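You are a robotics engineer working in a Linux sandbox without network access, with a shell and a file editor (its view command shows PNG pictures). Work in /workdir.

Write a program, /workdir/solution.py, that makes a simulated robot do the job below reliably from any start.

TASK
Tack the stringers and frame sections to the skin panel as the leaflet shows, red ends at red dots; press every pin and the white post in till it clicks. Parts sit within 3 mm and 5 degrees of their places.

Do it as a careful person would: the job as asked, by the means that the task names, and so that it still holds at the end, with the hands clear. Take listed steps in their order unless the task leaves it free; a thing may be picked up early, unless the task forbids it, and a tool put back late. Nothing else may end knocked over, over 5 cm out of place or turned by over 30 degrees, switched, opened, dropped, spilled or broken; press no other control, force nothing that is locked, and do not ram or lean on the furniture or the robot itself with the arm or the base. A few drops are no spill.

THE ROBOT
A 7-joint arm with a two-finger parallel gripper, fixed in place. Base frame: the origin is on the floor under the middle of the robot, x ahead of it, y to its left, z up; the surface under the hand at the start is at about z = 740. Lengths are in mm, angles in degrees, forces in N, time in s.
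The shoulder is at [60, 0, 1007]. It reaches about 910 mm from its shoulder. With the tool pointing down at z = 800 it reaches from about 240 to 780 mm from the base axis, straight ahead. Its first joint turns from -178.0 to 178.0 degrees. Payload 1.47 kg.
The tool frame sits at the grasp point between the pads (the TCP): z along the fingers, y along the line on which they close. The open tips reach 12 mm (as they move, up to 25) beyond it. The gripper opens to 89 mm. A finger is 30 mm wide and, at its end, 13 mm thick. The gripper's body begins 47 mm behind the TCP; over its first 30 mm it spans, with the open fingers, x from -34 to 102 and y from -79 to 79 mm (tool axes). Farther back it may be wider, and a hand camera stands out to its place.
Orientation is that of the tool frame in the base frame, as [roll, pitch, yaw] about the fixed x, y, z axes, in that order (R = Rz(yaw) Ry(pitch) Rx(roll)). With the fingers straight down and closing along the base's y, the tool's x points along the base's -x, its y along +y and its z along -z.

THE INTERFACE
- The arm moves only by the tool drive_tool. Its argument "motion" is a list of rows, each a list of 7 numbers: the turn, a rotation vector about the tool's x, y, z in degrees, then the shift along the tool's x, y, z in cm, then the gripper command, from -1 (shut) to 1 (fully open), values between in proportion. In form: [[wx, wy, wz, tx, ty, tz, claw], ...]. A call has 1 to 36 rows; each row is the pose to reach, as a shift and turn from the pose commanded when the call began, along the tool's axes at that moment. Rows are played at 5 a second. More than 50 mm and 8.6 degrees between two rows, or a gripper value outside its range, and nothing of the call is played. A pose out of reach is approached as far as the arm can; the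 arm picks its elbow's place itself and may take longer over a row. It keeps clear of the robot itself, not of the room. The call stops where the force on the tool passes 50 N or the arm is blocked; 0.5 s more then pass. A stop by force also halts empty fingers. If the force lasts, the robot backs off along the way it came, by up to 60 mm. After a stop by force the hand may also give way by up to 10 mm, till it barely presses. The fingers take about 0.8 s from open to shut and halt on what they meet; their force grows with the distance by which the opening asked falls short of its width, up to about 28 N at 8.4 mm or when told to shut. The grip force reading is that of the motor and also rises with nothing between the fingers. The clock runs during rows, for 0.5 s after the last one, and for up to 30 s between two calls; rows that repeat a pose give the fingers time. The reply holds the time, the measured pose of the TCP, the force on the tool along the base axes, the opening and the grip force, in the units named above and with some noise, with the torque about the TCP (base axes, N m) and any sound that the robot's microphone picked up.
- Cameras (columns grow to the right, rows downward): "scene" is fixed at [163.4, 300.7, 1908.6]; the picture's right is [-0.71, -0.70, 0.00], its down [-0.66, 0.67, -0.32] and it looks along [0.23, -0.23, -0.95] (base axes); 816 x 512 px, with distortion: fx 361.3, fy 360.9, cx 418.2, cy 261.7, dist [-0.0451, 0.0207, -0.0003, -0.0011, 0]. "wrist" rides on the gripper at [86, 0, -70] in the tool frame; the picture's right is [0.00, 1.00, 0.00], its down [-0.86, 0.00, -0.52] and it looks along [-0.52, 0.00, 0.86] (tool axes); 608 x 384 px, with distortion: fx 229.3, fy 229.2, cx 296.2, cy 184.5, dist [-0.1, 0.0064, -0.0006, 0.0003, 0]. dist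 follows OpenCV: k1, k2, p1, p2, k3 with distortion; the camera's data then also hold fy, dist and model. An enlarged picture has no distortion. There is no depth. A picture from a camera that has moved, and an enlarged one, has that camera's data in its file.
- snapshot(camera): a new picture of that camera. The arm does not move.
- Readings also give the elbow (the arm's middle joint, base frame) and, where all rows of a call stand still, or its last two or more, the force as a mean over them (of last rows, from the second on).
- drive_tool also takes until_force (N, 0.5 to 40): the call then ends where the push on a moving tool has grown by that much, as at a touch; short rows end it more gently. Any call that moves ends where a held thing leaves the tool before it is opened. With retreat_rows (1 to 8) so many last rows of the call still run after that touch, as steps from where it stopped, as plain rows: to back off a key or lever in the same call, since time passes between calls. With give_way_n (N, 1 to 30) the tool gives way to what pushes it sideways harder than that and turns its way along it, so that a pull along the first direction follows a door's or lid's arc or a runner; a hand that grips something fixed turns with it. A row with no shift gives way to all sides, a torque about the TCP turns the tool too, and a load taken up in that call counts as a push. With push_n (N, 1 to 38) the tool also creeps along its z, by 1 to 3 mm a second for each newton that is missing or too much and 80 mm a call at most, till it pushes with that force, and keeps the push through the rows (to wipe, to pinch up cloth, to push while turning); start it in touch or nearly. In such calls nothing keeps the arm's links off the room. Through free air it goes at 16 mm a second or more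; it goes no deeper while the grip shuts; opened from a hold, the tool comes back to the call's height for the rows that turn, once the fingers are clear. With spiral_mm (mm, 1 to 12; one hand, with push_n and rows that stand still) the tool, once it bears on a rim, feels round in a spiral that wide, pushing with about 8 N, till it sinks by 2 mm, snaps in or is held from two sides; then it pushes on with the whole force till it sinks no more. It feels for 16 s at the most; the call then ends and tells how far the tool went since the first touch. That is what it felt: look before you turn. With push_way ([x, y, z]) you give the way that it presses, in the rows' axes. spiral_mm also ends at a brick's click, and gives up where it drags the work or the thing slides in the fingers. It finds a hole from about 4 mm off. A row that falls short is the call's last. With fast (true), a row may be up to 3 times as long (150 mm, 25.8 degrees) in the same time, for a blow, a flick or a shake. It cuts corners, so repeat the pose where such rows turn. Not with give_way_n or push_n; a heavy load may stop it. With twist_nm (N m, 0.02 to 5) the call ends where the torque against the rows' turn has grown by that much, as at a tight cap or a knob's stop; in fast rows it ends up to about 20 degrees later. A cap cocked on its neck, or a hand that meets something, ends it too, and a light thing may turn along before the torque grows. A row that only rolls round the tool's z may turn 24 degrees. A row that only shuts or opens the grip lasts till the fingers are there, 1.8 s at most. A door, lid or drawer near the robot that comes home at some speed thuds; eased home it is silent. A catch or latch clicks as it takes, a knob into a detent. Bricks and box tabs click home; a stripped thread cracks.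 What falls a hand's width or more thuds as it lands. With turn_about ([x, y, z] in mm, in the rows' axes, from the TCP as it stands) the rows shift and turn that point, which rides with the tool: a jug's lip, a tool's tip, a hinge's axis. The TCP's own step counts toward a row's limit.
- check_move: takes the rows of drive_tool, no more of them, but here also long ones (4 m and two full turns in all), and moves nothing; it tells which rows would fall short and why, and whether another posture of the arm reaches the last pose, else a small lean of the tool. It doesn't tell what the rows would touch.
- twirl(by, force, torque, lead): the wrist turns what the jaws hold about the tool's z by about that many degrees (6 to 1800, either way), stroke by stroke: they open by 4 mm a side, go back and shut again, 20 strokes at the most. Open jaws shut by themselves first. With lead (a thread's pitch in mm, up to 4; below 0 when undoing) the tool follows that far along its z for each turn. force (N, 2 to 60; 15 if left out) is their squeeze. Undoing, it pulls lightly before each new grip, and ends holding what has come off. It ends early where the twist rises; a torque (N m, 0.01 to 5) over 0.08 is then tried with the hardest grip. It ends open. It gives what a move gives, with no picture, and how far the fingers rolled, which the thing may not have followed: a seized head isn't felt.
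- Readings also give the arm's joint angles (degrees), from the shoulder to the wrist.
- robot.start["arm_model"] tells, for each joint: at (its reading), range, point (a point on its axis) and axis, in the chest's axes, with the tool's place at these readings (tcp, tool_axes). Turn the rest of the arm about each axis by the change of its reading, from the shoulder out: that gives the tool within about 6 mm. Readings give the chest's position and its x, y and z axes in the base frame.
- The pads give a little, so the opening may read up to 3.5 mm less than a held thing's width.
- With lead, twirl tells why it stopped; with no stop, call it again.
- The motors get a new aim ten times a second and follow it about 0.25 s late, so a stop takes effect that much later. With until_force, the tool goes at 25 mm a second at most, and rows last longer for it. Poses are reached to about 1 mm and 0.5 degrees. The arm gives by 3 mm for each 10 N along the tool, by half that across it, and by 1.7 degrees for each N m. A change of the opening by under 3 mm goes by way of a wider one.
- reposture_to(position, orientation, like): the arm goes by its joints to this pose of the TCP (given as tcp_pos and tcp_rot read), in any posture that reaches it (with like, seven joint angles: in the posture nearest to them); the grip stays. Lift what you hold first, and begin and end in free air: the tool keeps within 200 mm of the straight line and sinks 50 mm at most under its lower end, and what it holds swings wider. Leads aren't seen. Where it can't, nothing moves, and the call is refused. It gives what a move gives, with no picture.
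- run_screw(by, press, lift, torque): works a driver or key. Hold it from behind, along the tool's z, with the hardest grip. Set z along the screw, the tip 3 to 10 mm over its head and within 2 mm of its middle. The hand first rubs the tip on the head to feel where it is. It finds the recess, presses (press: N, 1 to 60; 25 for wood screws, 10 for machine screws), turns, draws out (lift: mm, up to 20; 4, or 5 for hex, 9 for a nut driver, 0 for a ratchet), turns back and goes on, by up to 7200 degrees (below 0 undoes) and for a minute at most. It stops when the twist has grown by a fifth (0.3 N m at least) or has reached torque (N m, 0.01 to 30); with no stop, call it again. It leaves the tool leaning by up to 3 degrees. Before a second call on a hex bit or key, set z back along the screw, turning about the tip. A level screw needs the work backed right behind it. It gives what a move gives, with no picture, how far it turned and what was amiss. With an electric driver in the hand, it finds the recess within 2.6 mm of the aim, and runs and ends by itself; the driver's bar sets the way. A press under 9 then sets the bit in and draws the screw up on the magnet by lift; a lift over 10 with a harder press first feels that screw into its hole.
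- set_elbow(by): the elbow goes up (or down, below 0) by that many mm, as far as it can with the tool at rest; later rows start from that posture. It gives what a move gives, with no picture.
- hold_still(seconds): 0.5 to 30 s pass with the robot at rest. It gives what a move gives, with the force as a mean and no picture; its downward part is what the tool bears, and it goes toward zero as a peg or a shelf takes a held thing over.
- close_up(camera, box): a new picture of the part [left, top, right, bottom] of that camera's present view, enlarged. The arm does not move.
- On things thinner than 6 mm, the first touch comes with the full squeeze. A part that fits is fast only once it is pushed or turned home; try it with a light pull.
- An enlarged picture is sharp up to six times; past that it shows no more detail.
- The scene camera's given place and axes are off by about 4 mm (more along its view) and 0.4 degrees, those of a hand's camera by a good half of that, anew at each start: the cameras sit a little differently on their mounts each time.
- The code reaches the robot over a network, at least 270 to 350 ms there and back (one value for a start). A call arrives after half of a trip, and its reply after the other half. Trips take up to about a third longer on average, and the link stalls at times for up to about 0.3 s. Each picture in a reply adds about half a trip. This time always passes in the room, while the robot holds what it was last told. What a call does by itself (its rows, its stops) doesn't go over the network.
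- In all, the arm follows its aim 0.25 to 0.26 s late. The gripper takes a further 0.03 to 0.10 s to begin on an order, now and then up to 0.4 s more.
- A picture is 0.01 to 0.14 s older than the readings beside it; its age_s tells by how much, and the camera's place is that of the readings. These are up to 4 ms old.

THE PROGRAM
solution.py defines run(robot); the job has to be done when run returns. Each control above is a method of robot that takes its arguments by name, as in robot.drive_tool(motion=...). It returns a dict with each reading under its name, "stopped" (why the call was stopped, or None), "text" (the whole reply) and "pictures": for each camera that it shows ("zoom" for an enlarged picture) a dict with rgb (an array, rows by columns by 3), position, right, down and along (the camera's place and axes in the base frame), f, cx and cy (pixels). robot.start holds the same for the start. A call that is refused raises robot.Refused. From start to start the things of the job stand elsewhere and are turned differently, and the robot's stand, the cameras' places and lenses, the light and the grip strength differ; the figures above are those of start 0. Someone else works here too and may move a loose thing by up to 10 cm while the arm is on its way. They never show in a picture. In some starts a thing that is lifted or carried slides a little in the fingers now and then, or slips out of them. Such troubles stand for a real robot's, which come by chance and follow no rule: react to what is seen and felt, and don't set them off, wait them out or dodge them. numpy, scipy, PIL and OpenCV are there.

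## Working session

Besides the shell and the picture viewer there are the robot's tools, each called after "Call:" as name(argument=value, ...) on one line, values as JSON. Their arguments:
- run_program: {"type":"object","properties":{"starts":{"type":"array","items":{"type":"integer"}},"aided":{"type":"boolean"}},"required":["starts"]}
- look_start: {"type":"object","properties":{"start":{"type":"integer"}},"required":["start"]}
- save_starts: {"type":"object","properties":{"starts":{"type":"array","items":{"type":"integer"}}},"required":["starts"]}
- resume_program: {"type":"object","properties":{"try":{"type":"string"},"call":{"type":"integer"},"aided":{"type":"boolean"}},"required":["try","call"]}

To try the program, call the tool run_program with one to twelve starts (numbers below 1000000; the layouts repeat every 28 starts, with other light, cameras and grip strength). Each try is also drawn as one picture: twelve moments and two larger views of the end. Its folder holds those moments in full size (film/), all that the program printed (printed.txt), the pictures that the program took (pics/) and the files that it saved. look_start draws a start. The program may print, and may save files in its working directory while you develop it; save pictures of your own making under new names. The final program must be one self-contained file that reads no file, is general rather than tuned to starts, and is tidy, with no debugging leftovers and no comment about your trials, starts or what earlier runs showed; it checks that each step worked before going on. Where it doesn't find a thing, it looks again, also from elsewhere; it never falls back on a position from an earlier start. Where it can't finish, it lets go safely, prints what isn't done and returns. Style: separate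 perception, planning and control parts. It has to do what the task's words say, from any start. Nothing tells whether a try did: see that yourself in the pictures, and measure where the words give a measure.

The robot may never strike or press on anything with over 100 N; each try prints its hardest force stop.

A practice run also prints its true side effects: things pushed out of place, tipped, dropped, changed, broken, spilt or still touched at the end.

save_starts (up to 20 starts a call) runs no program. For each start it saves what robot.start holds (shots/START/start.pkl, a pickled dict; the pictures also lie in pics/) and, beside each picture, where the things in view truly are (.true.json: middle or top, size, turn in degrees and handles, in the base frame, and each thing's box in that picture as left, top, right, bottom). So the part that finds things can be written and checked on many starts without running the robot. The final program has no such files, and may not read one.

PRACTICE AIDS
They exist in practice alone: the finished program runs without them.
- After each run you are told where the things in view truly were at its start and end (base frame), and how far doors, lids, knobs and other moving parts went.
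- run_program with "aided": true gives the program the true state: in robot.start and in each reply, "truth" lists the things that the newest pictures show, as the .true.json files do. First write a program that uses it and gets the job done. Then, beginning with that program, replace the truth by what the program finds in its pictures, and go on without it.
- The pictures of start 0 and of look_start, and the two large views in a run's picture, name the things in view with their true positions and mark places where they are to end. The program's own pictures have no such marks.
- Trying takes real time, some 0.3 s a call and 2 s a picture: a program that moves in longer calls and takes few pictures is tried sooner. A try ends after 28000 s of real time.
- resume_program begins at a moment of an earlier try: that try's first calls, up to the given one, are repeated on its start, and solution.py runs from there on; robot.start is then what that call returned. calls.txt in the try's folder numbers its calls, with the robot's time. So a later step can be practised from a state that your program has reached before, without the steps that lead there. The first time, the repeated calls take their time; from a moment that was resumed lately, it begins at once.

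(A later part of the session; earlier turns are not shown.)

```bash
cd /workdir && cat src/34_pins* src/40_kin*
```

```text
# ======================================================================================
# Perception: pins and the post
# ======================================================================================

def pin_rim(kind):
    """Points round a pin's silhouette, one to a row.

    Columns: station along the pin, offset across it, bulge of the end face, the outward
    normal (along, across), the room inside, whether it is steel there, and a weight.
    """
    stations, radii = np.array(kind.outline, float).T
    rows = []
    for side in (1, -1):
        for s in np.r_[kind.head + 1.5, np.linspace(kind.head + 7, kind.shoulder - 1.5, 8)]:
            rows.append((s, side * np.interp(s, stations, radii), 0, 0, side, 5, 0, 1))
        for s in np.linspace(kind.shoulder + 3, kind.point - 4.5, 3):
            r = np.interp(s, stations, radii)
            rows.append((s, side * r, 0, 0, side, r, kind is not POST, 1))
        for end, s, r in ((-1, kind.head, kind.radius - 0.3),
                          (1, kind.shoulder, np.interp(kind.shoulder - 0.01, stations, radii))):
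            for angle in np.radians((25, 45, 62) if end < 0 or kind is POST else (0, 45)):
                rows.append((s, side * r * np.sin(angle), end * r * np.cos(angle),
                             end * 0.95, side * 0.3 * np.sin(angle), 3, 0, 1.2))
    rows.append((kind.point - 0.7, 0, 0, 1, 0, 5, kind is not POST, 1))
    return np.array(rows, float)


PIN_RIMS = {kind: pin_rim(kind) for kind in PIN_KINDS}


def pin_scores(studies, kind, middles, axes, band):
    """For each pose, the contrast across its silhouette: about 1 where a pin truly is."""
    s, across, bulge, out_along, out_across, room, steel, weight = PIN_RIMS[kind].T
    total, count = 0.0, 0.0
    for study in studies:
        sight = unit(middles - study.view.camera.p)
        sideways = unit(np.cross(axes, sight))
        lengthwise = np.cross(sight, sideways)
        radial = np.cross(sideways, axes)
        radial *= np.sign((radial * lengthwise).sum(1, keepdims=True))
        rim = middles[:, None] + np.c_[s, across, bulge] @ np.stack([axes, sideways, radial], 1)
        out = np.c_[out_along, out_across] @ np.stack([lengthwise, sideways], 1)
        wide = max(band, 2.4 / study.view.scale(middles[0]))
        both = np.stack([rim - out * np.minimum(wide, room)[:, None], rim + out * wide])
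        pixels = study.view.project(both)
        values = np.where(steel > 0, study.view.read(study.likeness[STEEL], pixels),
                          study.view.read(study.likeness[kind], pixels))
        values[study.view.read(study.relief, pixels, 1e4) > both[..., 2] + 5] = np.nan
        known = ~np.isnan(values)
        inside, outside = np.nan_to_num(values)
        total = total + (np.where(known[1], inside - outside, 0.5 * inside) * known[0]) @ weight
        count = count + known[0] @ weight
    return total / np.maximum(count, 0.6 * weight.sum() * len(studies))


def climb(studies, kind, middles, axes, constrain, stages, rng, tries=70):
    """Improve several poses at once by ever smaller random steps. Returns them and scores."""
    for size, band in stages:
        shifts, swings = rng.normal(size=(2, len(middles), tries, 3)) * size
        shifts[:, 0] = swings[:, 0] = 0
        m, a = constrain((middles[:, None] + shifts).reshape(-1, 3),
                         unit(axes[:, None] + swings / 16).reshape(-1, 3))
        scores = pin_scores(studies, kind, m, a, band).reshape(len(middles), tries)
        elite = np.argsort(-scores, 1)[:, :max(3, tries // 20), None]
        middles, axes = (np.take_along_axis(x.reshape(-1, tries, 3), elite, 1).mean(1)
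                         for x in (m, a))
        middles, axes = constrain(middles, unit(axes))
    return middles, axes, pin_scores(studies, kind, middles, axes, stages[-1][1])


ROUGH_STAGES = [(3, 3), (2, 2.5), (1.3, 2), (0.8, 1.5)]
FINE_STAGES = [(1, 1.5), (0.7, 1.2), (0.5, 1), (0.3, 0.8), (0.2, 0.8), (0.1, 0.8)]


def fit_pin(studies, kind, middles, axes, constrain):
    """The best (pose, score) that can be reached from some guesses, either way round."""
    rng = np.random.default_rng(0)
    middles, axes = constrain(middles, axes)
    best = np.argsort(-pin_scores(studies, kind, middles, axes, 3.0))[:5]
    middles, axes, scores = climb(studies, kind, middles[best], axes[best], constrain,
                                  ROUGH_STAGES, rng)
    middle, axis = middles[scores.argmax()], axes[scores.argmax()]
    middles = np.array([middle, middle + axis * (kind.head + kind.shoulder)])
    middles, axes, scores = climb(studies, kind, middles, np.array([axis, -axis]), constrain,
                                  FINE_STAGES, rng, 160)
    return pose_along(middles[scores.argmax()], axes[scores.argmax()]), scores.max()


def lying_on(bench, kind):
    """Constraint for a pin that lies flat."""
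    def constrain(middles, axes):
        return kind.lying(np.c_[middles[:, :2], bench.level_under(middles)], axes)
    return constrain


def anywhere_on(bench, kind):
    """Constraint for a pin that may lean or stand: low, but not inside the bench top."""
    def constrain(middles, axes):
        level = np.hypot(axes[:, 0], axes[:, 1])
        lowest = np.max([r * level - s * axes[:, 2] for s, r in kind.outline], 0)
        return np.c_[middles[:, :2], np.clip(middles[:, 2], bench.top + lowest - 0.5,
                                             bench.top + 70)], axes
    return constrain


def pin_at(studies, bench, kind, pixels):
    """The best (pose, score) of a pin that covers some of these pixels of the last study."""
    rng, view = np.random.default_rng(1), studies[-1].view
    body = (kind.head + kind.shoulder) / 2

    def guesses(count, heights, steepness):
        seen = pixels[rng.integers(len(pixels), size=count)]
        axes = unit(heading(rng.uniform(0, 2 * np.pi, count)) + steepness[:, None] * UP)
        return view.on_level(seen, heights[:, None]) - body * axes, axes
    level = bench.level_under(view.on_level(pixels.mean(0), bench.panel.p[2] + 6))
    flat = fit_pin(studies, kind, *guesses(900, np.full(900, level + 6), np.zeros(900)),
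                   lying_on(bench, kind))
    if flat[1] > (0.72 if len(studies) == 1 else 0.85):
        return flat
    middles, axes = guesses(4000, level + rng.uniform(5, 45, 4000),
                            np.tan(rng.uniform(-1.57, 1.0, 4000)))
    free = fit_pin(studies, kind, np.vstack([middles, flat[0].p]), np.vstack([axes, flat[0].axis]),
                   anywhere_on(bench, kind))
    return free if free[1] > flat[1] + (0.15 if len(studies) == 1 else 0.06) else flat


def find_pins(studies, bench, kind):
    """The loose pins of a kind in the last study, fitted to all studies, as Things."""
    study, found = studies[-1], []
    view = study.view
    scale = float(np.median(study.scale))
    left = ((np.nan_to_num(study.likeness[kind]) > 0.5) & ~study.foreign).astype(np.uint8)
    left = cv2.morphologyEx(left, cv2.MORPH_CLOSE, disc(min(1.5 * scale, 6)))
    for _ in range(14):
        cores = blobs(cv2.distanceTransform(left, cv2.DIST_L2, 3) > 4.2 * study.scale)
        if not cores:
            break
        pixels = np.stack(cores[0][::-1], 1)
        pose, score = pin_at(studies, bench, kind, pixels)
        thing = Thing(kind, pose, score)
        covered = view.cover([s.corners() for s in thing.solids], 1.5 * scale)
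        if score > 0.4 and covered[cores[0]].any():
            left[covered] = 0
            if all(np.linalg.norm(other.pose.p - pose.p) > 9 for other in found):
                found.append(thing)
        else:
            core = np.zeros_like(left)
            core[cores[0]] = 1
            left[cv2.dilate(core, disc(min(4 * scale, 18))) > 0] = 0
    return found


def note_pins(study, bench):
    """Bring the bench's loose pins up to date with what a study shows."""
    for kind in PIN_KINDS:
        known = bench.of(kind, placed=False)
        gone = {thing for thing in known if study.shows_well(thing)}
        for thing in filter(study.shows_well, find_pins([study], bench, kind)):
            gone |= {old for old in known if np.linalg.norm(old.pose.p - thing.pose.p) < 12}
            bench.things.append(thing)
        bench.things = [thing for thing in bench.things if thing not in gone]


def pin_from_two_sides(studies, bench, thing):
    """(pose, score) of a pin that is about where it is thought to be, from several studies."""
    kind = thing.kind
    body = thing.pose([(s, 0, 0) for s in np.linspace(kind.head + 5, kind.shoulder - 5, 9)])
    return pin_at(studies, bench, kind, studies[-1].view.project(body))


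def pin_nearby(study, bench, thing):
    """(pose, score) of a pin in one study, if it is within a few mm of its known pose."""
    kind, pose = thing.kind, thing.pose
    if not bench.lies_flat(thing):
        return pose, pin_scores([study], kind, pose.p[None], pose.axis[None], 1.5)[0]
    middles, axes, scores = climb([study], kind, pose.p[None], pose.axis[None],
                                  lying_on(bench, kind), ROUGH_STAGES[2:] + FINE_STAGES,
                                  np.random.default_rng(0), 160)
    return pose.aligned(pose_along(middles[0], axes[0])), scores[0]


def cross_edges(view, kind, part, step):
    """How strong the edges across a held pin are, whatever their colours.

    Rows run along the pin from 12 mm behind its head; `part` is its pose in the tool frame.
    """
    along, across = np.meshgrid(np.arange(kind.head - 12, kind.point + 9, step),
                                np.arange(-7.5, 7.51, step), indexing="ij")
    points = part.p + along[..., None] * part.axis + across[..., None] * [0, 1, 0]
    patch = cv2.GaussianBlur(tones(view.sample(view.rgb, view.tool(points), 0.0)), (0, 0), 0.2 / step)
    slope = np.linalg.norm(np.gradient(patch, step, axis=0) * [1, 2, 2], axis=-1)
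    return (slope / (slope + 0.25)).astype(np.float32)


def movement_in_hand(before, after, kind, part):
    """How a held pin has moved between two views: (slide, swing about its ring, likeness)."""
    step, shifts, matches = 0.1, [], []
    old, new = (cross_edges(view, kind, part, step) for view in (before, after))
    for low, high in ((kind.head - 5, kind.head + 7), (kind.shoulder - 5, kind.shoulder + 5)):
        first, last = (round((s - kind.head + 12) / step) for s in (low, high))
        fit = cv2.matchTemplate(new[first - 60:last + 60], old[first:last, 18:-18],
                                cv2.TM_CCOEFF_NORMED).max(1)
        shifts.append((fit.argmax() - 60) * step)
        matches.append(fit.max())
    sight = unit(part([kind.shoulder, 0, 0]) - before.tool.local(before.camera.p))
    lever = (kind.shoulder - kind.head - 2) / np.tan(angle_between(sight, part.axis))
    return shifts[0], (shifts[1] - shifts[0]) / lever, min(matches)
# ======================================================================================
# Planning: the arm and its hand
# ======================================================================================

FINGER_HALF_WIDTH = 15.0
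WIDEST_GAP = 88.0


def finger_reach(gap):
    """How far the fingertips stand beyond the TCP; they move on an arc."""
    return 25.2 - 55 + np.sqrt(55 ** 2 - (gap / 2 - 9.5) ** 2)


@functools.lru_cache(maxsize=64)
def finger_points(gap):
    """Points on both fingers in the tool frame."""
    wide, face, tip = (-FINGER_HALF_WIDTH, FINGER_HALF_WIDTH), gap / 2, finger_reach(gap)
    one = np.vstack([shell(wide, (face, face + 13), (tip - 18, tip), 3.4),
                     shell(wide, (face, face + 14), (tip - 42, tip - 23), 7),
                     shell((-14, 14), (face, face + 32), (tip - 72, tip - 50), 12)])
    return np.vstack([one, one * [1, -1, 1]])


HAND_POINTS = np.vstack([
    shell((-28, 30), (-53, 53), (-160, -48), 18),
    shell((-7, 7), (-88, 88), (-97, -50), 16),
    shell((-58, -32), (-20, 20), (-124, -86), 13),
    Pose([94, 0, -85], rot_y(-31 * DEG))(shell((-13, 13), (-14, 14), (-13, 13), 9)),
    np.linspace([38, 0, -128], [82, 0, -98], 5)])


class Kinematics:
    """The arm as a z-y-z-y-z-y-z chain, with its link offsets taken from the robot's model."""

    def __init__(self, start):
        model = start["arm_model"]
        chest = Pose(start["chest position"], np.array(start["chest axes"]).T)
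        self.low, self.high = np.radians(model["range"]).T
        upright, joints = Pose(), []
        for point, axis, angle in zip(model["point"], model["axis"], np.radians(model["at"])):
            joints.append(upright(point))
            undo = turn(-angle * unit(axis))
            upright = upright @ Pose(point - undo @ point, undo)
        tool = upright @ Pose(model["tcp"], np.array(model["tool_axes"]).T)
        in_plane = np.array([1.0, 0.0, 1.0])
        self.shoulder = chest(joints[0])
        self.upper = (joints[3] - joints[0]) * in_plane
        self.fore = (joints[5] - joints[3]) * in_plane
        self.hand = (tool.p - joints[5]) * in_plane
        self.mount = tool.R.round()

    def links(self, q):
        """Elbow, wrist, wrist axis, TCP and tool axes for an array of postures."""
        upper = rot_z(q[:, 0]) @ rot_y(q[:, 1]) @ rot_z(q[:, 2])
        fore = upper @ rot_y(q[:, 3])
        hand = fore @ rot_z(q[:, 4]) @ rot_y(q[:, 5])
        elbow = self.shoulder + upper @ self.upper
        wrist = elbow + fore @ self.fore
        tool = hand @ rot_z(q[:, 6]) @ self.mount
        return elbow, wrist, hand[:, :, 1], wrist + hand @ self.hand, tool

    def tool(self, q):
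        *_, p, R = self.links(q[None])
        return Pose(p[0], R[0])

    def postures(self, pose):
        """Joint angles that reach a pose: a closed-form solution for each last-joint angle."""
        q7 = np.arange(-171, 172, 1.5) * DEG
        hand = pose.R @ self.mount.T @ rot_z(-q7)
        span = pose.p - hand @ self.hand - self.shoulder
        a, b = np.linalg.norm(self.upper), np.linalg.norm(self.fore)
        bend = ((span ** 2).sum(1) - a * a - b * b) / (2 * a * b)
        q7, hand, span, bend = (x[abs(bend) < 1] for x in (q7, hand, span, bend))
        q4 = np.arctan2(*self.upper[::2]) - np.arctan2(*self.fore[::2]) + np.arccos(bend)
        folded = self.upper + rot_y(q4) @ self.fore
        splay = q4 - np.arctan2(folded[:, 0], folded[:, 2])
        line = unit(span)
        side = np.cross(line, hand[:, :, 1])
        swivel = (-np.cos(splay) * (line * hand[:, :, 1]).sum(1)
                  / (np.sin(splay) * np.linalg.norm(side, axis=1) + 1e-12))
        q7, hand, q4, splay, line, side, swivel = (
            x[abs(swivel) <= 1] for x in (q7, hand, q4, splay, line, unit(side), swivel))
        found = []
        for sign in (1, -1):
            hinge = (swivel[:, None] * side
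                     + sign * np.sqrt(1 - swivel ** 2)[:, None] * np.cross(line, side))
            along = np.cos(splay)[:, None] * line + np.sin(splay)[:, None] * np.cross(hinge, line)
            fore = np.stack([np.cross(hinge, along), hinge, along], -1)
            upper, wrist = fore @ rot_y(-q4), fore.transpose(0, 2, 1) @ hand
            q1 = np.arctan2(upper[:, 1, 2], upper[:, 0, 2])
            q2 = np.arccos(np.clip(upper[:, 2, 2], -1, 1))
            q3 = np.arctan2(upper[:, 2, 1], -upper[:, 2, 0])
            q5 = np.arctan2(-wrist[:, 0, 1], wrist[:, 1, 1])
            q6 = np.arctan2(-wrist[:, 2, 0], wrist[:, 2, 2])
            found += [np.c_[q1, q2, q3, q4, q5, q6, q7],
                      np.c_[wrap(q1 + np.pi), -q2, wrap(q3 + np.pi), q4, q5, q6, q7]]
        q = np.vstack(found)
        return q[((q > self.low + 4 * DEG) & (q < self.high - 4 * DEG)).all(1)]

    def strain(self, q):
        """How awkward each posture is: elbow swung out, joints near their ends, arm taut."""
        def over(value, limit):
            return np.maximum(0, value - limit * DEG)
        size = abs(q)
        return (0.5 * size[:, 2] + 2 * over(size[:, 2], 50) + 0.15 * size[:, 4]
                + 1.5 * over(size[:, 4], 110) + 4 * over(size[:, 6], 150)
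                + 2 * over(size[:, 0], 100) + 2 * over(-q[:, 1], 25) + 2 * over(q[:, 1], 90)
                + 2.5 * over(-q[:, 3], -50) + 4 * over(q[:, 3], 155)
                + 1.5 * over(-q[:, 5], -20) + 3 * over(q[:, 5], 125))

    def spheres(self, q):
        """Middles (postures x spheres x 3) and radii of spheres that cover the links."""
        elbow, wrist, axis, tcp, R = self.links(q)
        middles = ([(self.shoulder + elbow) / 2]
                   + [elbow + (wrist - elbow) * t for t in (0, 0.25, 0.5, 0.75)]
                   + [wrist + axis * s for s in (-45, 45)]
                   + [tcp - R[:, :, 2] * s for s in (250, 215, 180)])
        return np.stack(middles, 1), np.array([75, 75, 75, 75, 75, 56, 56, 50, 48, 48.0])

    def folded_on_itself(self, q):
        """Whether the hand or wrist comes near the arm's own column, upper arm or forearm."""
        elbow, wrist, _, tcp, R = self.links(q)
        marks = np.array([(0, 0, 10), (0, 45, -70), (0, -45, -70), (75, 0, -90), (0, 0, -160)])
        hand = tcp[:, None] + marks @ R.transpose(0, 2, 1)
        foot = np.broadcast_to(self.shoulder - 270 * UP, elbow.shape)
        top = np.broadcast_to(self.shoulder, elbow.shape)
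        near = np.zeros(len(q), bool)
        for a, b, room in ((foot, top, 125), (top, elbow, 125),
                           (elbow, elbow + 0.8 * (wrist - elbow), 105)):
            line, offset = (b - a)[:, None], hand - a[:, None]
            t = np.clip((offset * line).sum(2) / (line * line).sum(2), 0, 1)
            near |= np.linalg.norm(offset - t[..., None] * line, axis=2).min(1) < room
        return near | (q[:, 3] > 168 * DEG)


class Obstacles:
    """A set of solids above the bench top, for distance queries."""

    def __init__(self, solids, floor):
        self.floor = floor
        self.middle = np.array([s.pose.p for s in solids])
        self.axes = np.array([s.pose.R for s in solids])
        self.half = np.array([s.half for s in solids])
        self.round = np.array([s.round for s in solids])

    def _distances(self, points, which):
        d = abs((points[None] - self.middle[which, None]) @ self.axes[which])
        rods = self.round[which]
        d[rods, :, 1] = np.hypot(d[rods, :, 1], d[rods, :, 2])
        d[rods, :, 2] = -1e3
        d -= self.half[which, None]
        return np.linalg.norm(np.maximum(d, 0), axis=2) + np.minimum(d.max(2), 0)

    def distance(self, points, beyond=30.0, floor=True):
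        """Distance of each point from the nearest solid, capped at `beyond`."""
        flat = points.reshape(-1, 3)
        middle = (flat.min(0) + flat.max(0)) / 2
        size = np.linalg.norm(flat - middle, axis=1).max()
        every = np.arange(len(self.half))
        near = every[self._distances(middle[None], every)[:, 0] < size + beyond]
        d = np.minimum(flat[:, 2] - self.floor if floor else np.full(len(flat), beyond), beyond)
        if len(near):
            d = np.minimum(d, self._distances(flat, near).min(0))
        return d.reshape(points.shape[:-1])
```

```bash
cd /workdir && cat src/45_paths* src/50_grasps*
```

```text
# ======================================================================================
# Planning: postures, paths and viewpoints
# ======================================================================================

JOINT_EFFORT = np.array([1.0, 1.0, 0.7, 0.7, 0.6, 0.6, 0.45])


class Bench:
    """What is known of the bench: the panel's pose and every part on it."""

    def __init__(self, panel=None):
        self.panel = panel
        self.leaflet = LEAFLET_ZONE
        self.wood = np.array([5.15, 0.09, 0.32])
        self.things = []
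        self.misses = []
        self.failed_grips = []

    @property
    def top(self):
        return self.panel.p[2] + BENCH_Z if self.panel else NOMINAL_BENCH_HEIGHT

    def of(self, kind, placed=None):
        return [t for t in self.things if t.kind is kind and placed in (None, t.placed)]

    def loose(self):
        return [thing for thing in self.things if not thing.placed]

    def forget(self, thing):
        self.things = [other for other in self.things if other is not thing]

    def level_under(self, points):
        """Height of the skin or the bench top, whichever is under each point."""
        on_skin = (abs(self.panel.local(points)[..., :2]) < PANEL_BASE.half[:2]).all(-1)
        return np.where(on_skin, self.panel.p[2], self.top)

    def lies_flat(self, pin):
        p = pin.pose.p
        middle, axis = pin.kind.lying(np.r_[p[:2], self.level_under(p)], pin.pose.axis)
        return np.linalg.norm(middle - p) < 0.3 and np.linalg.norm(axis - pin.pose.axis) < 0.01

    def nearest(self, kind, point, within):
        """The loose thing of a kind that is nearest to a point, or None."""
        def distance(thing):
            return np.linalg.norm(thing.pose.p - point)
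        thing = min(self.of(kind, placed=False), key=distance, default=None)
        return thing if thing and distance(thing) < within else None

    def fixtures(self):
        dowels = [box((x - 3, x + 3), (y - 3, y + 3), (0, 11)) for x, y, _ in DOWELS]
        solids = [PANEL_BASE, self.leaflet] + RACKS + SURROUNDINGS + dowels
        return [solid.at(self.panel) for solid in solids]

    def obstacles(self, without=()):
        if self.panel is None:
            unknown = box((-2000, 2000), (-2000, 2000), (0, self.top + 100))
            return Obstacles([unknown], -np.inf)
        loose = [s for thing in self.things if thing not in without for s in thing.solids]
        return Obstacles(self.fixtures() + loose, self.top)


class Planner:
    """Finds postures and joint paths that keep the arm clear of given obstacles."""

    def __init__(self, kinematics, obstacles, load=None):
        self.kin = kinematics
        self.obstacles = obstacles
        coarse = shell((-15, 15), (-58, 58), (-45, 25), 15)
        self.outline = np.vstack([HAND_POINTS, coarse] + ([] if load is None else [load]))

    def arm_clear(self, q):
        middles, radii = self.kin.spheres(q)
        room = (self.obstacles.distance(middles, beyond=100) - radii).min(1)
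        return (room > 8) & ~self.kin.folded_on_itself(q)

    def hand_room(self, pose):
        return self.obstacles.distance(pose(self.outline)).min()

    def posture(self, pose, near=None, then=(), pull=0.35):
        """The best (posture, cost) at a pose from which straight moves reach `then`."""
        q = self.kin.postures(pose)
        if not len(q):
            return None, np.inf
        cost = self.kin.strain(q)
        if near is not None:
            cost = cost + pull * np.linalg.norm((q - near) * JOINT_EFFORT, axis=1)
        best = np.argsort(cost)[::2][:40]
        q, cost = q[best], cost[best]
        cost[~self.arm_clear(q)] = np.inf
        last = q
        for later in then:
            options = self.kin.postures(later)
            if not len(options) or cost.min() == np.inf:
                return None, np.inf
            change = abs(last[:, None] - options[None]).max(2)
            last = options[(change + 0.1 * self.kin.strain(options)).argmin(1)]
            cost = cost + 0.5 * self.kin.strain(last)
            cost[(change.min(1) > 32 * DEG) | ~self.arm_clear(last)] = np.inf
        return (q[cost.argmin()], cost.min()) if cost.min() < np.inf else (None, np.inf)

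    def hop_clear(self, a, b):
        """Whether a straight move of the joints is clear and keeps near the tool's line."""
        steps = int(abs((b - a) * JOINT_EFFORT).max() / (4 * DEG)) + 3
        t = np.linspace(0, 1, steps)[:, None]
        q = a + (b - a) * t
        *_, p, R = self.kin.links(q)
        if (np.linalg.norm(p - p[0] - (p[-1] - p[0]) * t, axis=1).max() > 130
                or p[:, 2].min() < min(p[0, 2], p[-1, 2]) - 30
                or p[:, 2].max() > max(p[0, 2], p[-1, 2]) + 60
                or not self.arm_clear(q[1:-1]).all()):
            return False
        room = [self.hand_room(Pose(*place)) for place in zip(p, R)]
        return min(room[1:-1]) >= min(14, room[0] - 1, room[-1] - 1)

    def path(self, a, b, depth=3):
        """Postures that lead from a to b, or None."""
        if self.hop_clear(a, b):
            return [b]
        if depth == 0:
            return None
        middle = (a + b) / 2
        start, end, halfway = self.kin.tool(a), self.kin.tool(b), self.kin.tool(middle)
        on_line = (start.p + end.p) / 2
        upright = turn_between(halfway.R[:, 2], -UP) @ halfway.R
        attempts = 0
        for lift, R, blend in itertools.product((0, 45, 100, 180), (halfway.R, upright), (0, 1)):
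            place = on_line + blend * (halfway.p - on_line) * [1, 1, 0] + lift * UP
            if self.hand_room(Pose(place, R)) < 25:
                continue
            via, _ = self.posture(Pose(place, R), middle, pull=3)
            if via is None or abs(via - middle).max() > 60 * DEG:
                continue
            first = self.path(a, via, depth - 1)
            second = first and self.path(via, b, depth - 1)
            if second:
                return first + second
            attempts += 1
            if attempts > depth:
                break
        return None

    def viewpoints(self, mount, target, distance, near, toward=UP, facings=None, slack=35 * DEG):
        """(pose, posture) pairs, best first, that see a target from about a given direction.

        The target appears somewhat above the picture's middle, clear of the fingers.
        """
        inward = unit((self.kin.shoulder - target) * [1, 1, 0])
        sight = mount.R @ unit([0, -0.3, 1])
        level = np.arctan2(-sight[0], sight[2])
        found = []
        for give in np.arange(0, slack + 0.01, 12 * DEG):
            back = unit(toward + inward * np.tan(give))
            for facing in np.arange(12) * 30 * DEG if facings is None else facings:
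                R = turn_between(UP, back) @ attitude(facing, level)
                pose = Pose(target + back * distance - R @ mount.p, R)
                q, cost = self.posture(pose, near)
                if q is not None and self.hand_room(pose) > 16:
                    found.append((cost + 2.5 * give, pose, q))
            if len(found) >= 3 and min(f[0] for f in found) < 2.5 * give + 1.2:
                break
        return [f[1:] for f in sorted(found, key=lambda f: f[0])]


# ======================================================================================
# Planning: how to take hold of a part and where to bring the hand with it
# ======================================================================================

HOVER = 55.0
FLOOR_ROOM = 0.6
LEAST_ROOM = 1.2
RELEASE_PLAY = 7.0


@dataclass(eq=False)
class Hold:
    """A way to hold a part: its pose in the tool frame and its width between the pads."""
    part: Pose
    width: float
    cost: float = 0.0

    def tool(self, pose):
        """Where the tool is when the part has this pose."""
        return pose @ self.part.inverse()


@dataclass
class Visit:
    """A pose that the tool goes straight down to, and the posture at the hover above it."""
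    pose: Pose
    posture: np.ndarray
    opening: float
    cost: float
    shortfall: float = 0.0


def hold_by_corner(R, corner, width, cost):
    """The hold with tool axes R and the fingers' lowest corner at a point, in part axes."""
    side = -np.sign(R[2, 0]) if abs(R[2, 0]) > 1e-6 else 0.0
    lowest = R @ [side * FINGER_HALF_WIDTH, 0, finger_reach(width)]
    return Hold(Pose(corner - lowest, R).inverse(), width, cost)


def corner_depth(kind, station):
    """How far under a lying pin's axis a finger's corner can go."""
    middle, axis = kind.lying(np.zeros(3), np.array([1.0, 0.0, 0.0]))
    return (middle + station * axis)[2] - FLOOR_ROOM - 0.1


def setting_holds(kind):
    """Holds from behind, with the head's ring well within the pads and the point ahead."""
    holds = []
    for slant, station, cost in ((58, 10, 0.0), (62, 11, 0.2), (53, 8.5, 0.3)):
        station += kind.head
        holds.append(hold_by_corner(attitude(0, slant * DEG),
                                    [station, 0, -corner_depth(kind, station)],
                                    2 * kind.radius, cost))
    return holds


def carrying_holds(kind):
    """Holds that serve to lay a pin down elsewhere: from the side, or by its two ends."""
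    holds = []
    middle = (kind.head + kind.shoulder) / 2
    for facing, tilt, shift in itertools.product((0, np.pi), (0, 20, 40, 58, -20),
                                                 (0, 7, -7, 13, -13, 19, -19)):
        if tilt == 0 or abs(shift) < 15:
            corner = [middle + shift, 0, -corner_depth(kind, middle + shift + 15 * (tilt == 0))]
            holds.append(hold_by_corner(attitude(facing, tilt * DEG), corner, 2 * kind.radius,
                                        abs(tilt) / 100 + abs(shift) / 20))
    for facing, (tilt, shift) in itertools.product(
            (np.pi / 2, -np.pi / 2), ((0, 0), (0, 7), (0, -7), (0, 11), (0, -11), (20, -3),
                                      (-20, 3), (35, -1), (50, 0), (60, 1))):
        corner = shift * heading(np.float64(facing)) - UP * corner_depth(kind, 0)
        level = hold_by_corner(attitude(facing, tilt * DEG), corner, kind.point - kind.head, 0)
        holds.append(Hold(level.part @ Pose(R=rot_y(kind.droop)), level.width,
                          1.5 + abs(tilt) / 100 + abs(shift) / 20))
    return holds


def bar_holds(kind):
    """Holds from above, across the web and the lip."""
    holds = []
    for facing, along, above in itertools.product((0, np.pi), (0, 18, -18, 36, -36), (3, 6, 14)):
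        tips = kind.flange + above + 4 * (kind is FRAME)
        holds.append(hold_by_corner(attitude(facing), [along, kind.spine, tips],
                                    kind.lip - kind.web[0], abs(along) / 25 + above / 4))
    return holds


def rolled(hold, angle):
    """The same hold on a pin, from farther round its axis."""
    return Hold(hold.part @ Pose(R=turn([angle, 0, 0])), hold.width, hold.cost)


class GraspPlanner(Planner):
    """Plans the visits that take a thing up and put it in its place."""

    def __init__(self, kinematics, bench, thing):
        super().__init__(kinematics, bench.obstacles(without=[thing]))
        self.bench, self.thing = bench, thing

    def room(self, pose, gaps, hover=HOVER):
        """Clearance of the hand on its way down to a pose, with the fingers at these gaps."""
        fingers = pose(np.vstack([finger_points(gap) for gap in gaps]))
        if fingers[:, 2].min() < self.obstacles.floor + FLOOR_ROOM / 2:
            return -1.0
        hand, room = pose(HAND_POINTS), np.inf
        for height in (0, 8, 18, 32, hover):
            room = min(room, self.obstacles.distance(fingers + height * UP, 8, floor=False).min(),
                       self.obstacles.distance(hand + height * UP, 12).min() - 4)
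            if room < LEAST_ROOM:
                break
        return room

    def visit(self, pose, width, openings, near=None):
        """The visit to a pose with the first opening that leaves the most room, or None."""
        room, opening = -np.inf, None
        for option in openings:
            found = self.room(pose, (width, option))
            if found > room + 0.5:
                room, opening = found, option
            if room > 3.5 or found < -6:
                break
        if room < LEAST_ROOM:
            return None
        q, cost = self.posture(pose.raised(HOVER), near, [pose.raised(HOVER / 2), pose], 0.1)
        if q is None:
            return None
        return Visit(pose, q, opening, cost + 0.25 * max(0.0, 5 - room)
                     + 0.05 * (openings[0] - opening))

    def taking(self, hold, near=None):
        """The visit that takes the thing up in this hold, or None."""
        play = (20, 14, 9) if isinstance(self.thing.kind, BarKind) else (12, 8, 5)
        pose = hold.tool(self.thing.pose)
        visit = self.visit(pose, hold.width, [hold.width + more for more in play], near)
        if visit is not None:
            for shift, twist in map(pose.offset, self.bench.failed_grips):
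                visit.cost += 4 * (np.linalg.norm(shift) < 8 and np.linalg.norm(twist) < 15 * DEG)
        return visit

    def ways_round(self, hold):
        """The hold from each side of the pin's axis that could be free, upright ones first."""
        if isinstance(self.thing.kind, BarKind) or self.bench.lies_flat(self.thing):
            return [hold]
        angles = sorted(np.arange(-180, 180, 15), key=abs)
        return [rolled(hold, angle * DEG) for angle in angles]

    def best_taking(self, holds, near=None, extra=lambda hold: 0.0):
        """The best (hold, visit); `extra` gives the cost of what is to follow in a hold."""
        best, least = (None, None), np.inf
        for hold in sorted(holds, key=lambda hold: hold.cost):
            if hold.cost + 0.8 > least:
                break
            for way in self.ways_round(hold):
                visit = self.taking(way, near)
                if visit is not None and hold.cost + visit.cost < least:
                    cost = hold.cost + visit.cost + extra(hold)
                    if cost < least:
                        best, least = (way, visit), cost
        return best

    def placing(self, hold, pose, near=None):
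        """The visit that sets the held thing down in a pose, or None."""
        return self.visit(hold.tool(pose), hold.width,
                          [hold.width + RELEASE_PLAY + more for more in (4, 0)], near)

    def setting(self, hold, place, near=None):
        """The best visit that puts the held pin into a hole, most of the way."""
        visits = []
        for angle in np.arange(0, 360, 10) * DEG:
            for shortfall in (3.5, 6.0):
                pose = rolled(hold, angle).tool(place.raised(shortfall))
                visit = self.visit(pose, hold.width, [hold.width + RELEASE_PLAY], near)
                if visit is not None:
                    visit.shortfall, visit.cost = shortfall, visit.cost + 0.15 * shortfall
                    visits.append(visit)
                    break
        return min(visits, key=lambda visit: visit.cost, default=None)

    def pressing(self, place, near=None):
        """The visit that brings the shut fingertips down on the head of a pin that is home."""
        head = place([self.thing.kind.head, 0, 0]) + finger_reach(0) * UP
        ahead = bearing(self.bench.panel.axis)
        visits = [self.visit(Pose(head, attitude(ahead + quarter * np.pi / 2)), 0, [0], near)
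                  for quarter in range(4)]
        return min(filter(None, visits), key=lambda visit: visit.cost, default=None)

    def free_spots(self, near):
        """Places on the bench top with room all round, the handiest first."""
        panel = self.bench.panel
        spots = level_grid(panel, (-120, 200), (-600, 600), 20, BENCH_Z).reshape(-1, 3)
        room = self.obstacles.distance(spots + 6 * UP, 75, floor=False)
        cost = (np.linalg.norm(spots - near, axis=1) / 400 - room / 25
                + abs(np.linalg.norm(spots[:, :2], axis=1) - 540) / 100)
        order = np.argsort(cost)
        return spots[order[room[order] > 38]]

    def laying(self, hold, near):
        """(pin pose, visit) that lays the held pin down where it can be taken to be set."""
        kind = self.thing.kind
        usual = setting_holds(kind)[0]
        for spot in self.free_spots(self.kin.tool(near).p)[:60:3]:
            for swing in np.radians((0, 30, -30, 60, -60, 90, -90)):
                pose = pose_along(*kind.lying(spot, heading(bearing(spot) + swing)))
                later = self.visit(usual.tool(pose), usual.width, [usual.width + 20])
                if later is None or later.cost > 2.5:
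                    continue
                for drop, angle in itertools.product((0.3, 2, 5), (0, 15, -15, 30, -30)):
                    visit = self.placing(rolled(self.levelled(hold), angle * DEG),
                                         pose.raised(drop), near)
                    if visit is not None:
                        return pose, visit
        return None, None

    @staticmethod
    def levelled(hold):
        """The same hold, rolled about the pin's axis till the hand is above the pin."""
        hand = hold.part.local([15, 0, -100])
        return rolled(hold, np.arctan2(-hand[1], hand[2]))
```

```bash
cd /workdir && cat src/60_arm* src/70_lookout*
```

```text
# ======================================================================================
# Control: the arm, the gripper and the hand camera
# ======================================================================================

class Arm:
    """Moves the robot and keeps track of where it has been told to be."""

    def __init__(self, robot):
        self.robot = robot
        self.kin = Kinematics(robot.start)
        self.reading = robot.start
        self.aim = self.pose
        self.opening = self.gap
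        self.heard = ""

    @property
    def pose(self):
        angles = Rotation.from_euler("xyz", self.reading["tcp_rot"], degrees=True)
        return Pose(self.reading["tcp_pos"], angles.as_matrix())

    @property
    def joints(self):
        return np.radians(self.reading["joint angles"])

    @property
    def gap(self):
        return self.reading["finger_gap"]

    @property
    def force(self):
        return np.array(self.reading.get("mean force") or self.reading["contact_force"])

    def _note(self, reply):
        self.reading = reply
        self.heard += str(reply.get("heard") or "")
        return reply["stopped"]

    def _rows(self, goal, step, opening):
        shift, twist = self.aim.offset(goal)
        count = int(max(np.linalg.norm(shift) / step, np.linalg.norm(twist) / (7 * DEG))) + 1
        count = min(count, 32)
        claw = float(np.clip((opening + 0.3) / 44.4 - 1, -1, 1)) if opening > 0 else -1.0
        return [[*(twist * t / DEG).tolist(), *(shift * t / 10).tolist(), claw]
                for t in np.arange(1, count + 1) / count]

    def can_slide(self, goal):
        reply = self.robot.check_move(motion=self._rows(goal, 20, self.opening))
        return not reply.get("would fall short")

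    def slide(self, goal, step=30.0, opening=None, rest=0, **options):
        """Move the tool straight to a pose. Returns why it stopped early, or None."""
        if opening is not None:
            self.opening = opening
        rows = self._rows(goal, step, self.opening)
        stopped = self._note(self.robot.drive_tool(motion=rows + rows[-1:] * rest, **options))
        astray = np.linalg.norm(self.pose.p - goal.p) > 2.5 and np.linalg.norm(self.force) < 3
        self.aim = self.pose if stopped or astray or "push_n" in options else goal
        return stopped

    def trim(self):
        """Take out what the tool still lacks of its aim."""
        goal = self.aim
        shift, twist = self.pose.offset(goal)
        if np.linalg.norm(shift) > 0.7 or np.linalg.norm(twist) > 0.3 * DEG:
            self.slide(goal, rest=1)

    def way(self, direction):
        """A direction in the axes of the rows."""
        return (direction @ self.aim.R).tolist()

    def settle(self):
        self._note(self.robot.hold_still(seconds=0.5))

    def grip(self, opening):
        self.slide(self.aim, opening=opening, rest=1)

    def hop(self, q, pose=None):
        """Go by the joints to a posture. Returns False if the robot refuses."""
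        pose = pose or self.kin.tool(q)
        try:
            stopped = self._note(self.robot.reposture_to(
                position=pose.p.tolist(), like=np.degrees(q).tolist(),
                orientation=Rotation.from_matrix(pose.R).as_euler("xyz", degrees=True).tolist()))
        except self.robot.Refused:
            return False
        self.aim = self.pose if stopped else pose
        if stopped:
            raise Trouble(f"a move was stopped: {stopped}")
        return True

    def travel(self, planner, pose, q):
        """Go through free air to a pose and posture. Returns whether the arm got there."""
        path = planner.path(self.joints, q) or []
        refusals = 0
        while path and refusals < 4:
            if abs(path[0] - self.joints).max() > 150 * DEG:
                path.insert(0, (self.joints + path[0]) / 2)
            elif self.hop(path[0], pose if len(path) == 1 else None):
                path.pop(0)
                if not path:
                    return True
            else:
                refusals += 1
                path.insert(0, (self.joints + path[0]) / 2)
        return False


class HandCamera:
    """Takes enlarged pictures with the wrist camera, placed by the tool's own readings."""

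    def __init__(self, arm):
        self.arm = arm
        self.lens = arm.robot.start["pictures"]["wrist"]
        self.mount = arm.pose.inverse() @ View(self.lens).camera
        self.correction = Pose()

    def shoot(self, points):
        """A picture just wide enough for these points."""
        self.arm.settle()
        whole = View(self.lens)
        whole.camera = self.arm.pose @ self.mount
        size = np.array(whole.rgb.shape[1::-1], float)
        seen = np.clip(whole.project(points), 0, size)
        low, high = seen.min(0), seen.max(0)
        half = size / 2 * np.clip(((high - low) / size).max(), 1 / 6, 1)
        middle = np.clip((low + high) / 2, half, size - half)
        corners = np.r_[np.ceil(middle - half), np.floor(middle + half)].astype(int)
        reply = self.arm.robot.close_up(camera="wrist", box=corners.tolist())
        picture = dict(reply["pictures"]["zoom"], position=whole.camera.p)
        return View(picture, self.correction, self.arm.pose, self.arm.gap)


# ======================================================================================
# Control: carrying the camera about to find things
# ======================================================================================

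SURVEY_TILES = [(-85, -490), (195, -490), (195, -230), (-85, -230),
                (-85, 230), (195, 230), (195, 490), (-85, 490)]


class Missing(Trouble):
    """A thing is not where it was thought to be."""

    def __init__(self, thing, what="is not where it was seen"):
        super().__init__(f"a {thing.kind.name} {what}")
        self.thing = thing


class Lookout:
    """Takes the hand camera to where it sees what is asked for."""

    def __init__(self, arm, bench):
        self.arm, self.bench = arm, bench
        self.camera = HandCamera(arm)

    def planner(self):
        return Planner(self.arm.kin, self.bench.obstacles())

    def face(self, target, distance, toward=UP, facings=None):
        """Bring the camera to a distance from a target, about in the direction `toward`."""
        planner = self.planner()
        for farther in (0, 50, 120):
            for pose, q in planner.viewpoints(self.camera.mount, target, distance + farther,
                                              self.arm.joints, toward, facings)[:4]:
                if self.arm.travel(planner, pose, q):
                    return
        raise Trouble("no place to look from")

    def around(self, target, radius):
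        return self.camera.shoot(target + radius * heading(np.arange(8) * np.pi / 4))

    def locate_panel(self):
        """Find the panel from above, then measure it and the camera's mounting together."""
        level = NOMINAL_BENCH_HEIGHT - BENCH_Z
        patch = green_patch([View(p) for p in self.arm.robot.start["pictures"].values()], level)
        guesses = [] if patch is None else [patch.mean(0)]
        guesses += list(450 * heading(np.radians([0, 50, -50, 100, -100])) + level * UP)
        for guess in guesses:
            for _ in range(2):
                self.face(guess, 400)
                view = self.around(guess, 420)
                self.bench.panel = find_panel(view, level)
                if self.bench.panel and self._measure_panel():
                    return
                self.bench.panel = None
                patch = green_patch([view], level)
                if patch is None:
                    break
                guess = patch.mean(0)
        raise Trouble("the skin panel is not found")

    def _measure_panel(self):
        panel, views = self.bench.panel, []
        ahead = bearing(panel.axis)
        for x, y, toward, facing in ((0, 70, (0, 0, 1), 0), (0, 55, (0, 0.7, 1), 90),
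                                     (0, 0, (0.6, 0, 1), 0), (0, -55, (0, -0.7, 1), -90),
                                     (0, -70, (0, 0, 1), 0)):
            target = panel([x, y, 0])
            self.face(target, 225, panel.R @ unit(toward),
                      ahead + (facing + np.array([0, 25, -25])) * DEG)
            views.append(self.around(target, 105))
        try:
            panel, _, _ = calibrate(views, panel, 9)
            self.bench.panel, self.camera.correction, error = calibrate(views, panel, 7)
        except Trouble:
            return False
        return error < 0.5

    def survey(self, lean=(0.0, 0.0)):
        """Look over the whole bench, leaning a little as asked, and note every loose part."""
        panel, views = self.bench.panel, []
        for x, y in SURVEY_TILES:
            try:
                self.face(panel([x, y, BENCH_Z]), 370, panel.R @ unit([*lean, 1]),
                          bearing(panel.axis) + np.radians([0, 15, -15, 40, -40]))
            except Trouble:
                continue
            views.append(self.camera.shoot(panel(
                [(x + a, y + b, BENCH_Z) for a in (-140, 140) for b in (-190, 190)])))
        self.bench.things = [thing for thing in self.bench.things if thing.placed]
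        studies = [Study(view, self.bench) for view in views]
        if self.bench.leaflet is LEAFLET_ZONE:
            self.bench.leaflet = find_leaflet(studies, panel)
        note_bars(studies, self.bench)
        for view in views:
            note_pins(Study(view, self.bench), self.bench)

    def search(self, point):
        """Look widely round a point, and note what lies there now."""
        self.face(point, 380)
        view = self.around(point, 250)
        note_bars([Study(view, self.bench, self.bench.loose())], self.bench)
        note_pins(Study(self.around(point, 150), self.bench), self.bench)

    def inspect_bar(self, bar):
        """Measure a bar on its holes, seen from the side of its flange."""
        self.face(bar.pose.p, 260, unit(UP - 0.35 * bar.pose.R[:, 1]),
                  bearing(bar.pose.axis) + np.radians([90, -90, 60, -60, 120, -120]))
        study = Study(self.camera.shoot(bar.corners), self.bench, [bar])
        pose, holes = fit_bar([study], bar.kind, bar.pose)
        if holes < 3:
            raise Missing(bar)
        bar.pose = pose

    def inspect_pin(self, pin):
        """Measure a pin from both sides, and note its neighbours. Returns it as seen now."""
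        across, studies = pose_along(pin.pose.p, pin.pose.axis).R[:, 1], []
        across *= np.sign(across @ (self.arm.pose.p - pin.pose.p)) or 1
        for side in (0.5, -0.5):
            self.face(pin.pose.p, 200, unit(UP + side * across))
            studies.append(Study(self.around(pin.pose.p, 75), self.bench))
            note_pins(studies[-1], self.bench)
            seen = self.bench.nearest(pin.kind, pin.pose.p, 30)
            if seen is None:
                raise Missing(pin)
            pin = seen
        pin.pose, pin.score = pin_from_two_sides(studies, self.bench, pin)
        if pin.score < 0.5:
            raise Missing(pin)
        return pin

    def confirm(self, thing):
        """From the hover above a thing, check that it is still there and refine its pose."""
        if isinstance(thing.kind, BarKind):
            study = Study(self.around(thing.pose.p, 60), self.bench, [thing])
            nominal, seen = bar_holes([study], thing.kind, thing.pose, 3).transpose(1, 0, 2)
            if not len(seen) or abs(seen - nominal).max() > 1.8:
                raise Missing(thing)
            thing.pose = thing.pose.nudged([(seen - nominal)[:, 0].mean(), 0, 0, 0, 0, 0])
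        else:
            study = Study(self.around(thing.pose.p, 45), self.bench)
            pose, score = pin_nearby(study, self.bench, thing)
            if score < 0.45 or np.linalg.norm(pose.p - thing.pose.p) > 3:
                raise Missing(thing)
            thing.pose = pose
```

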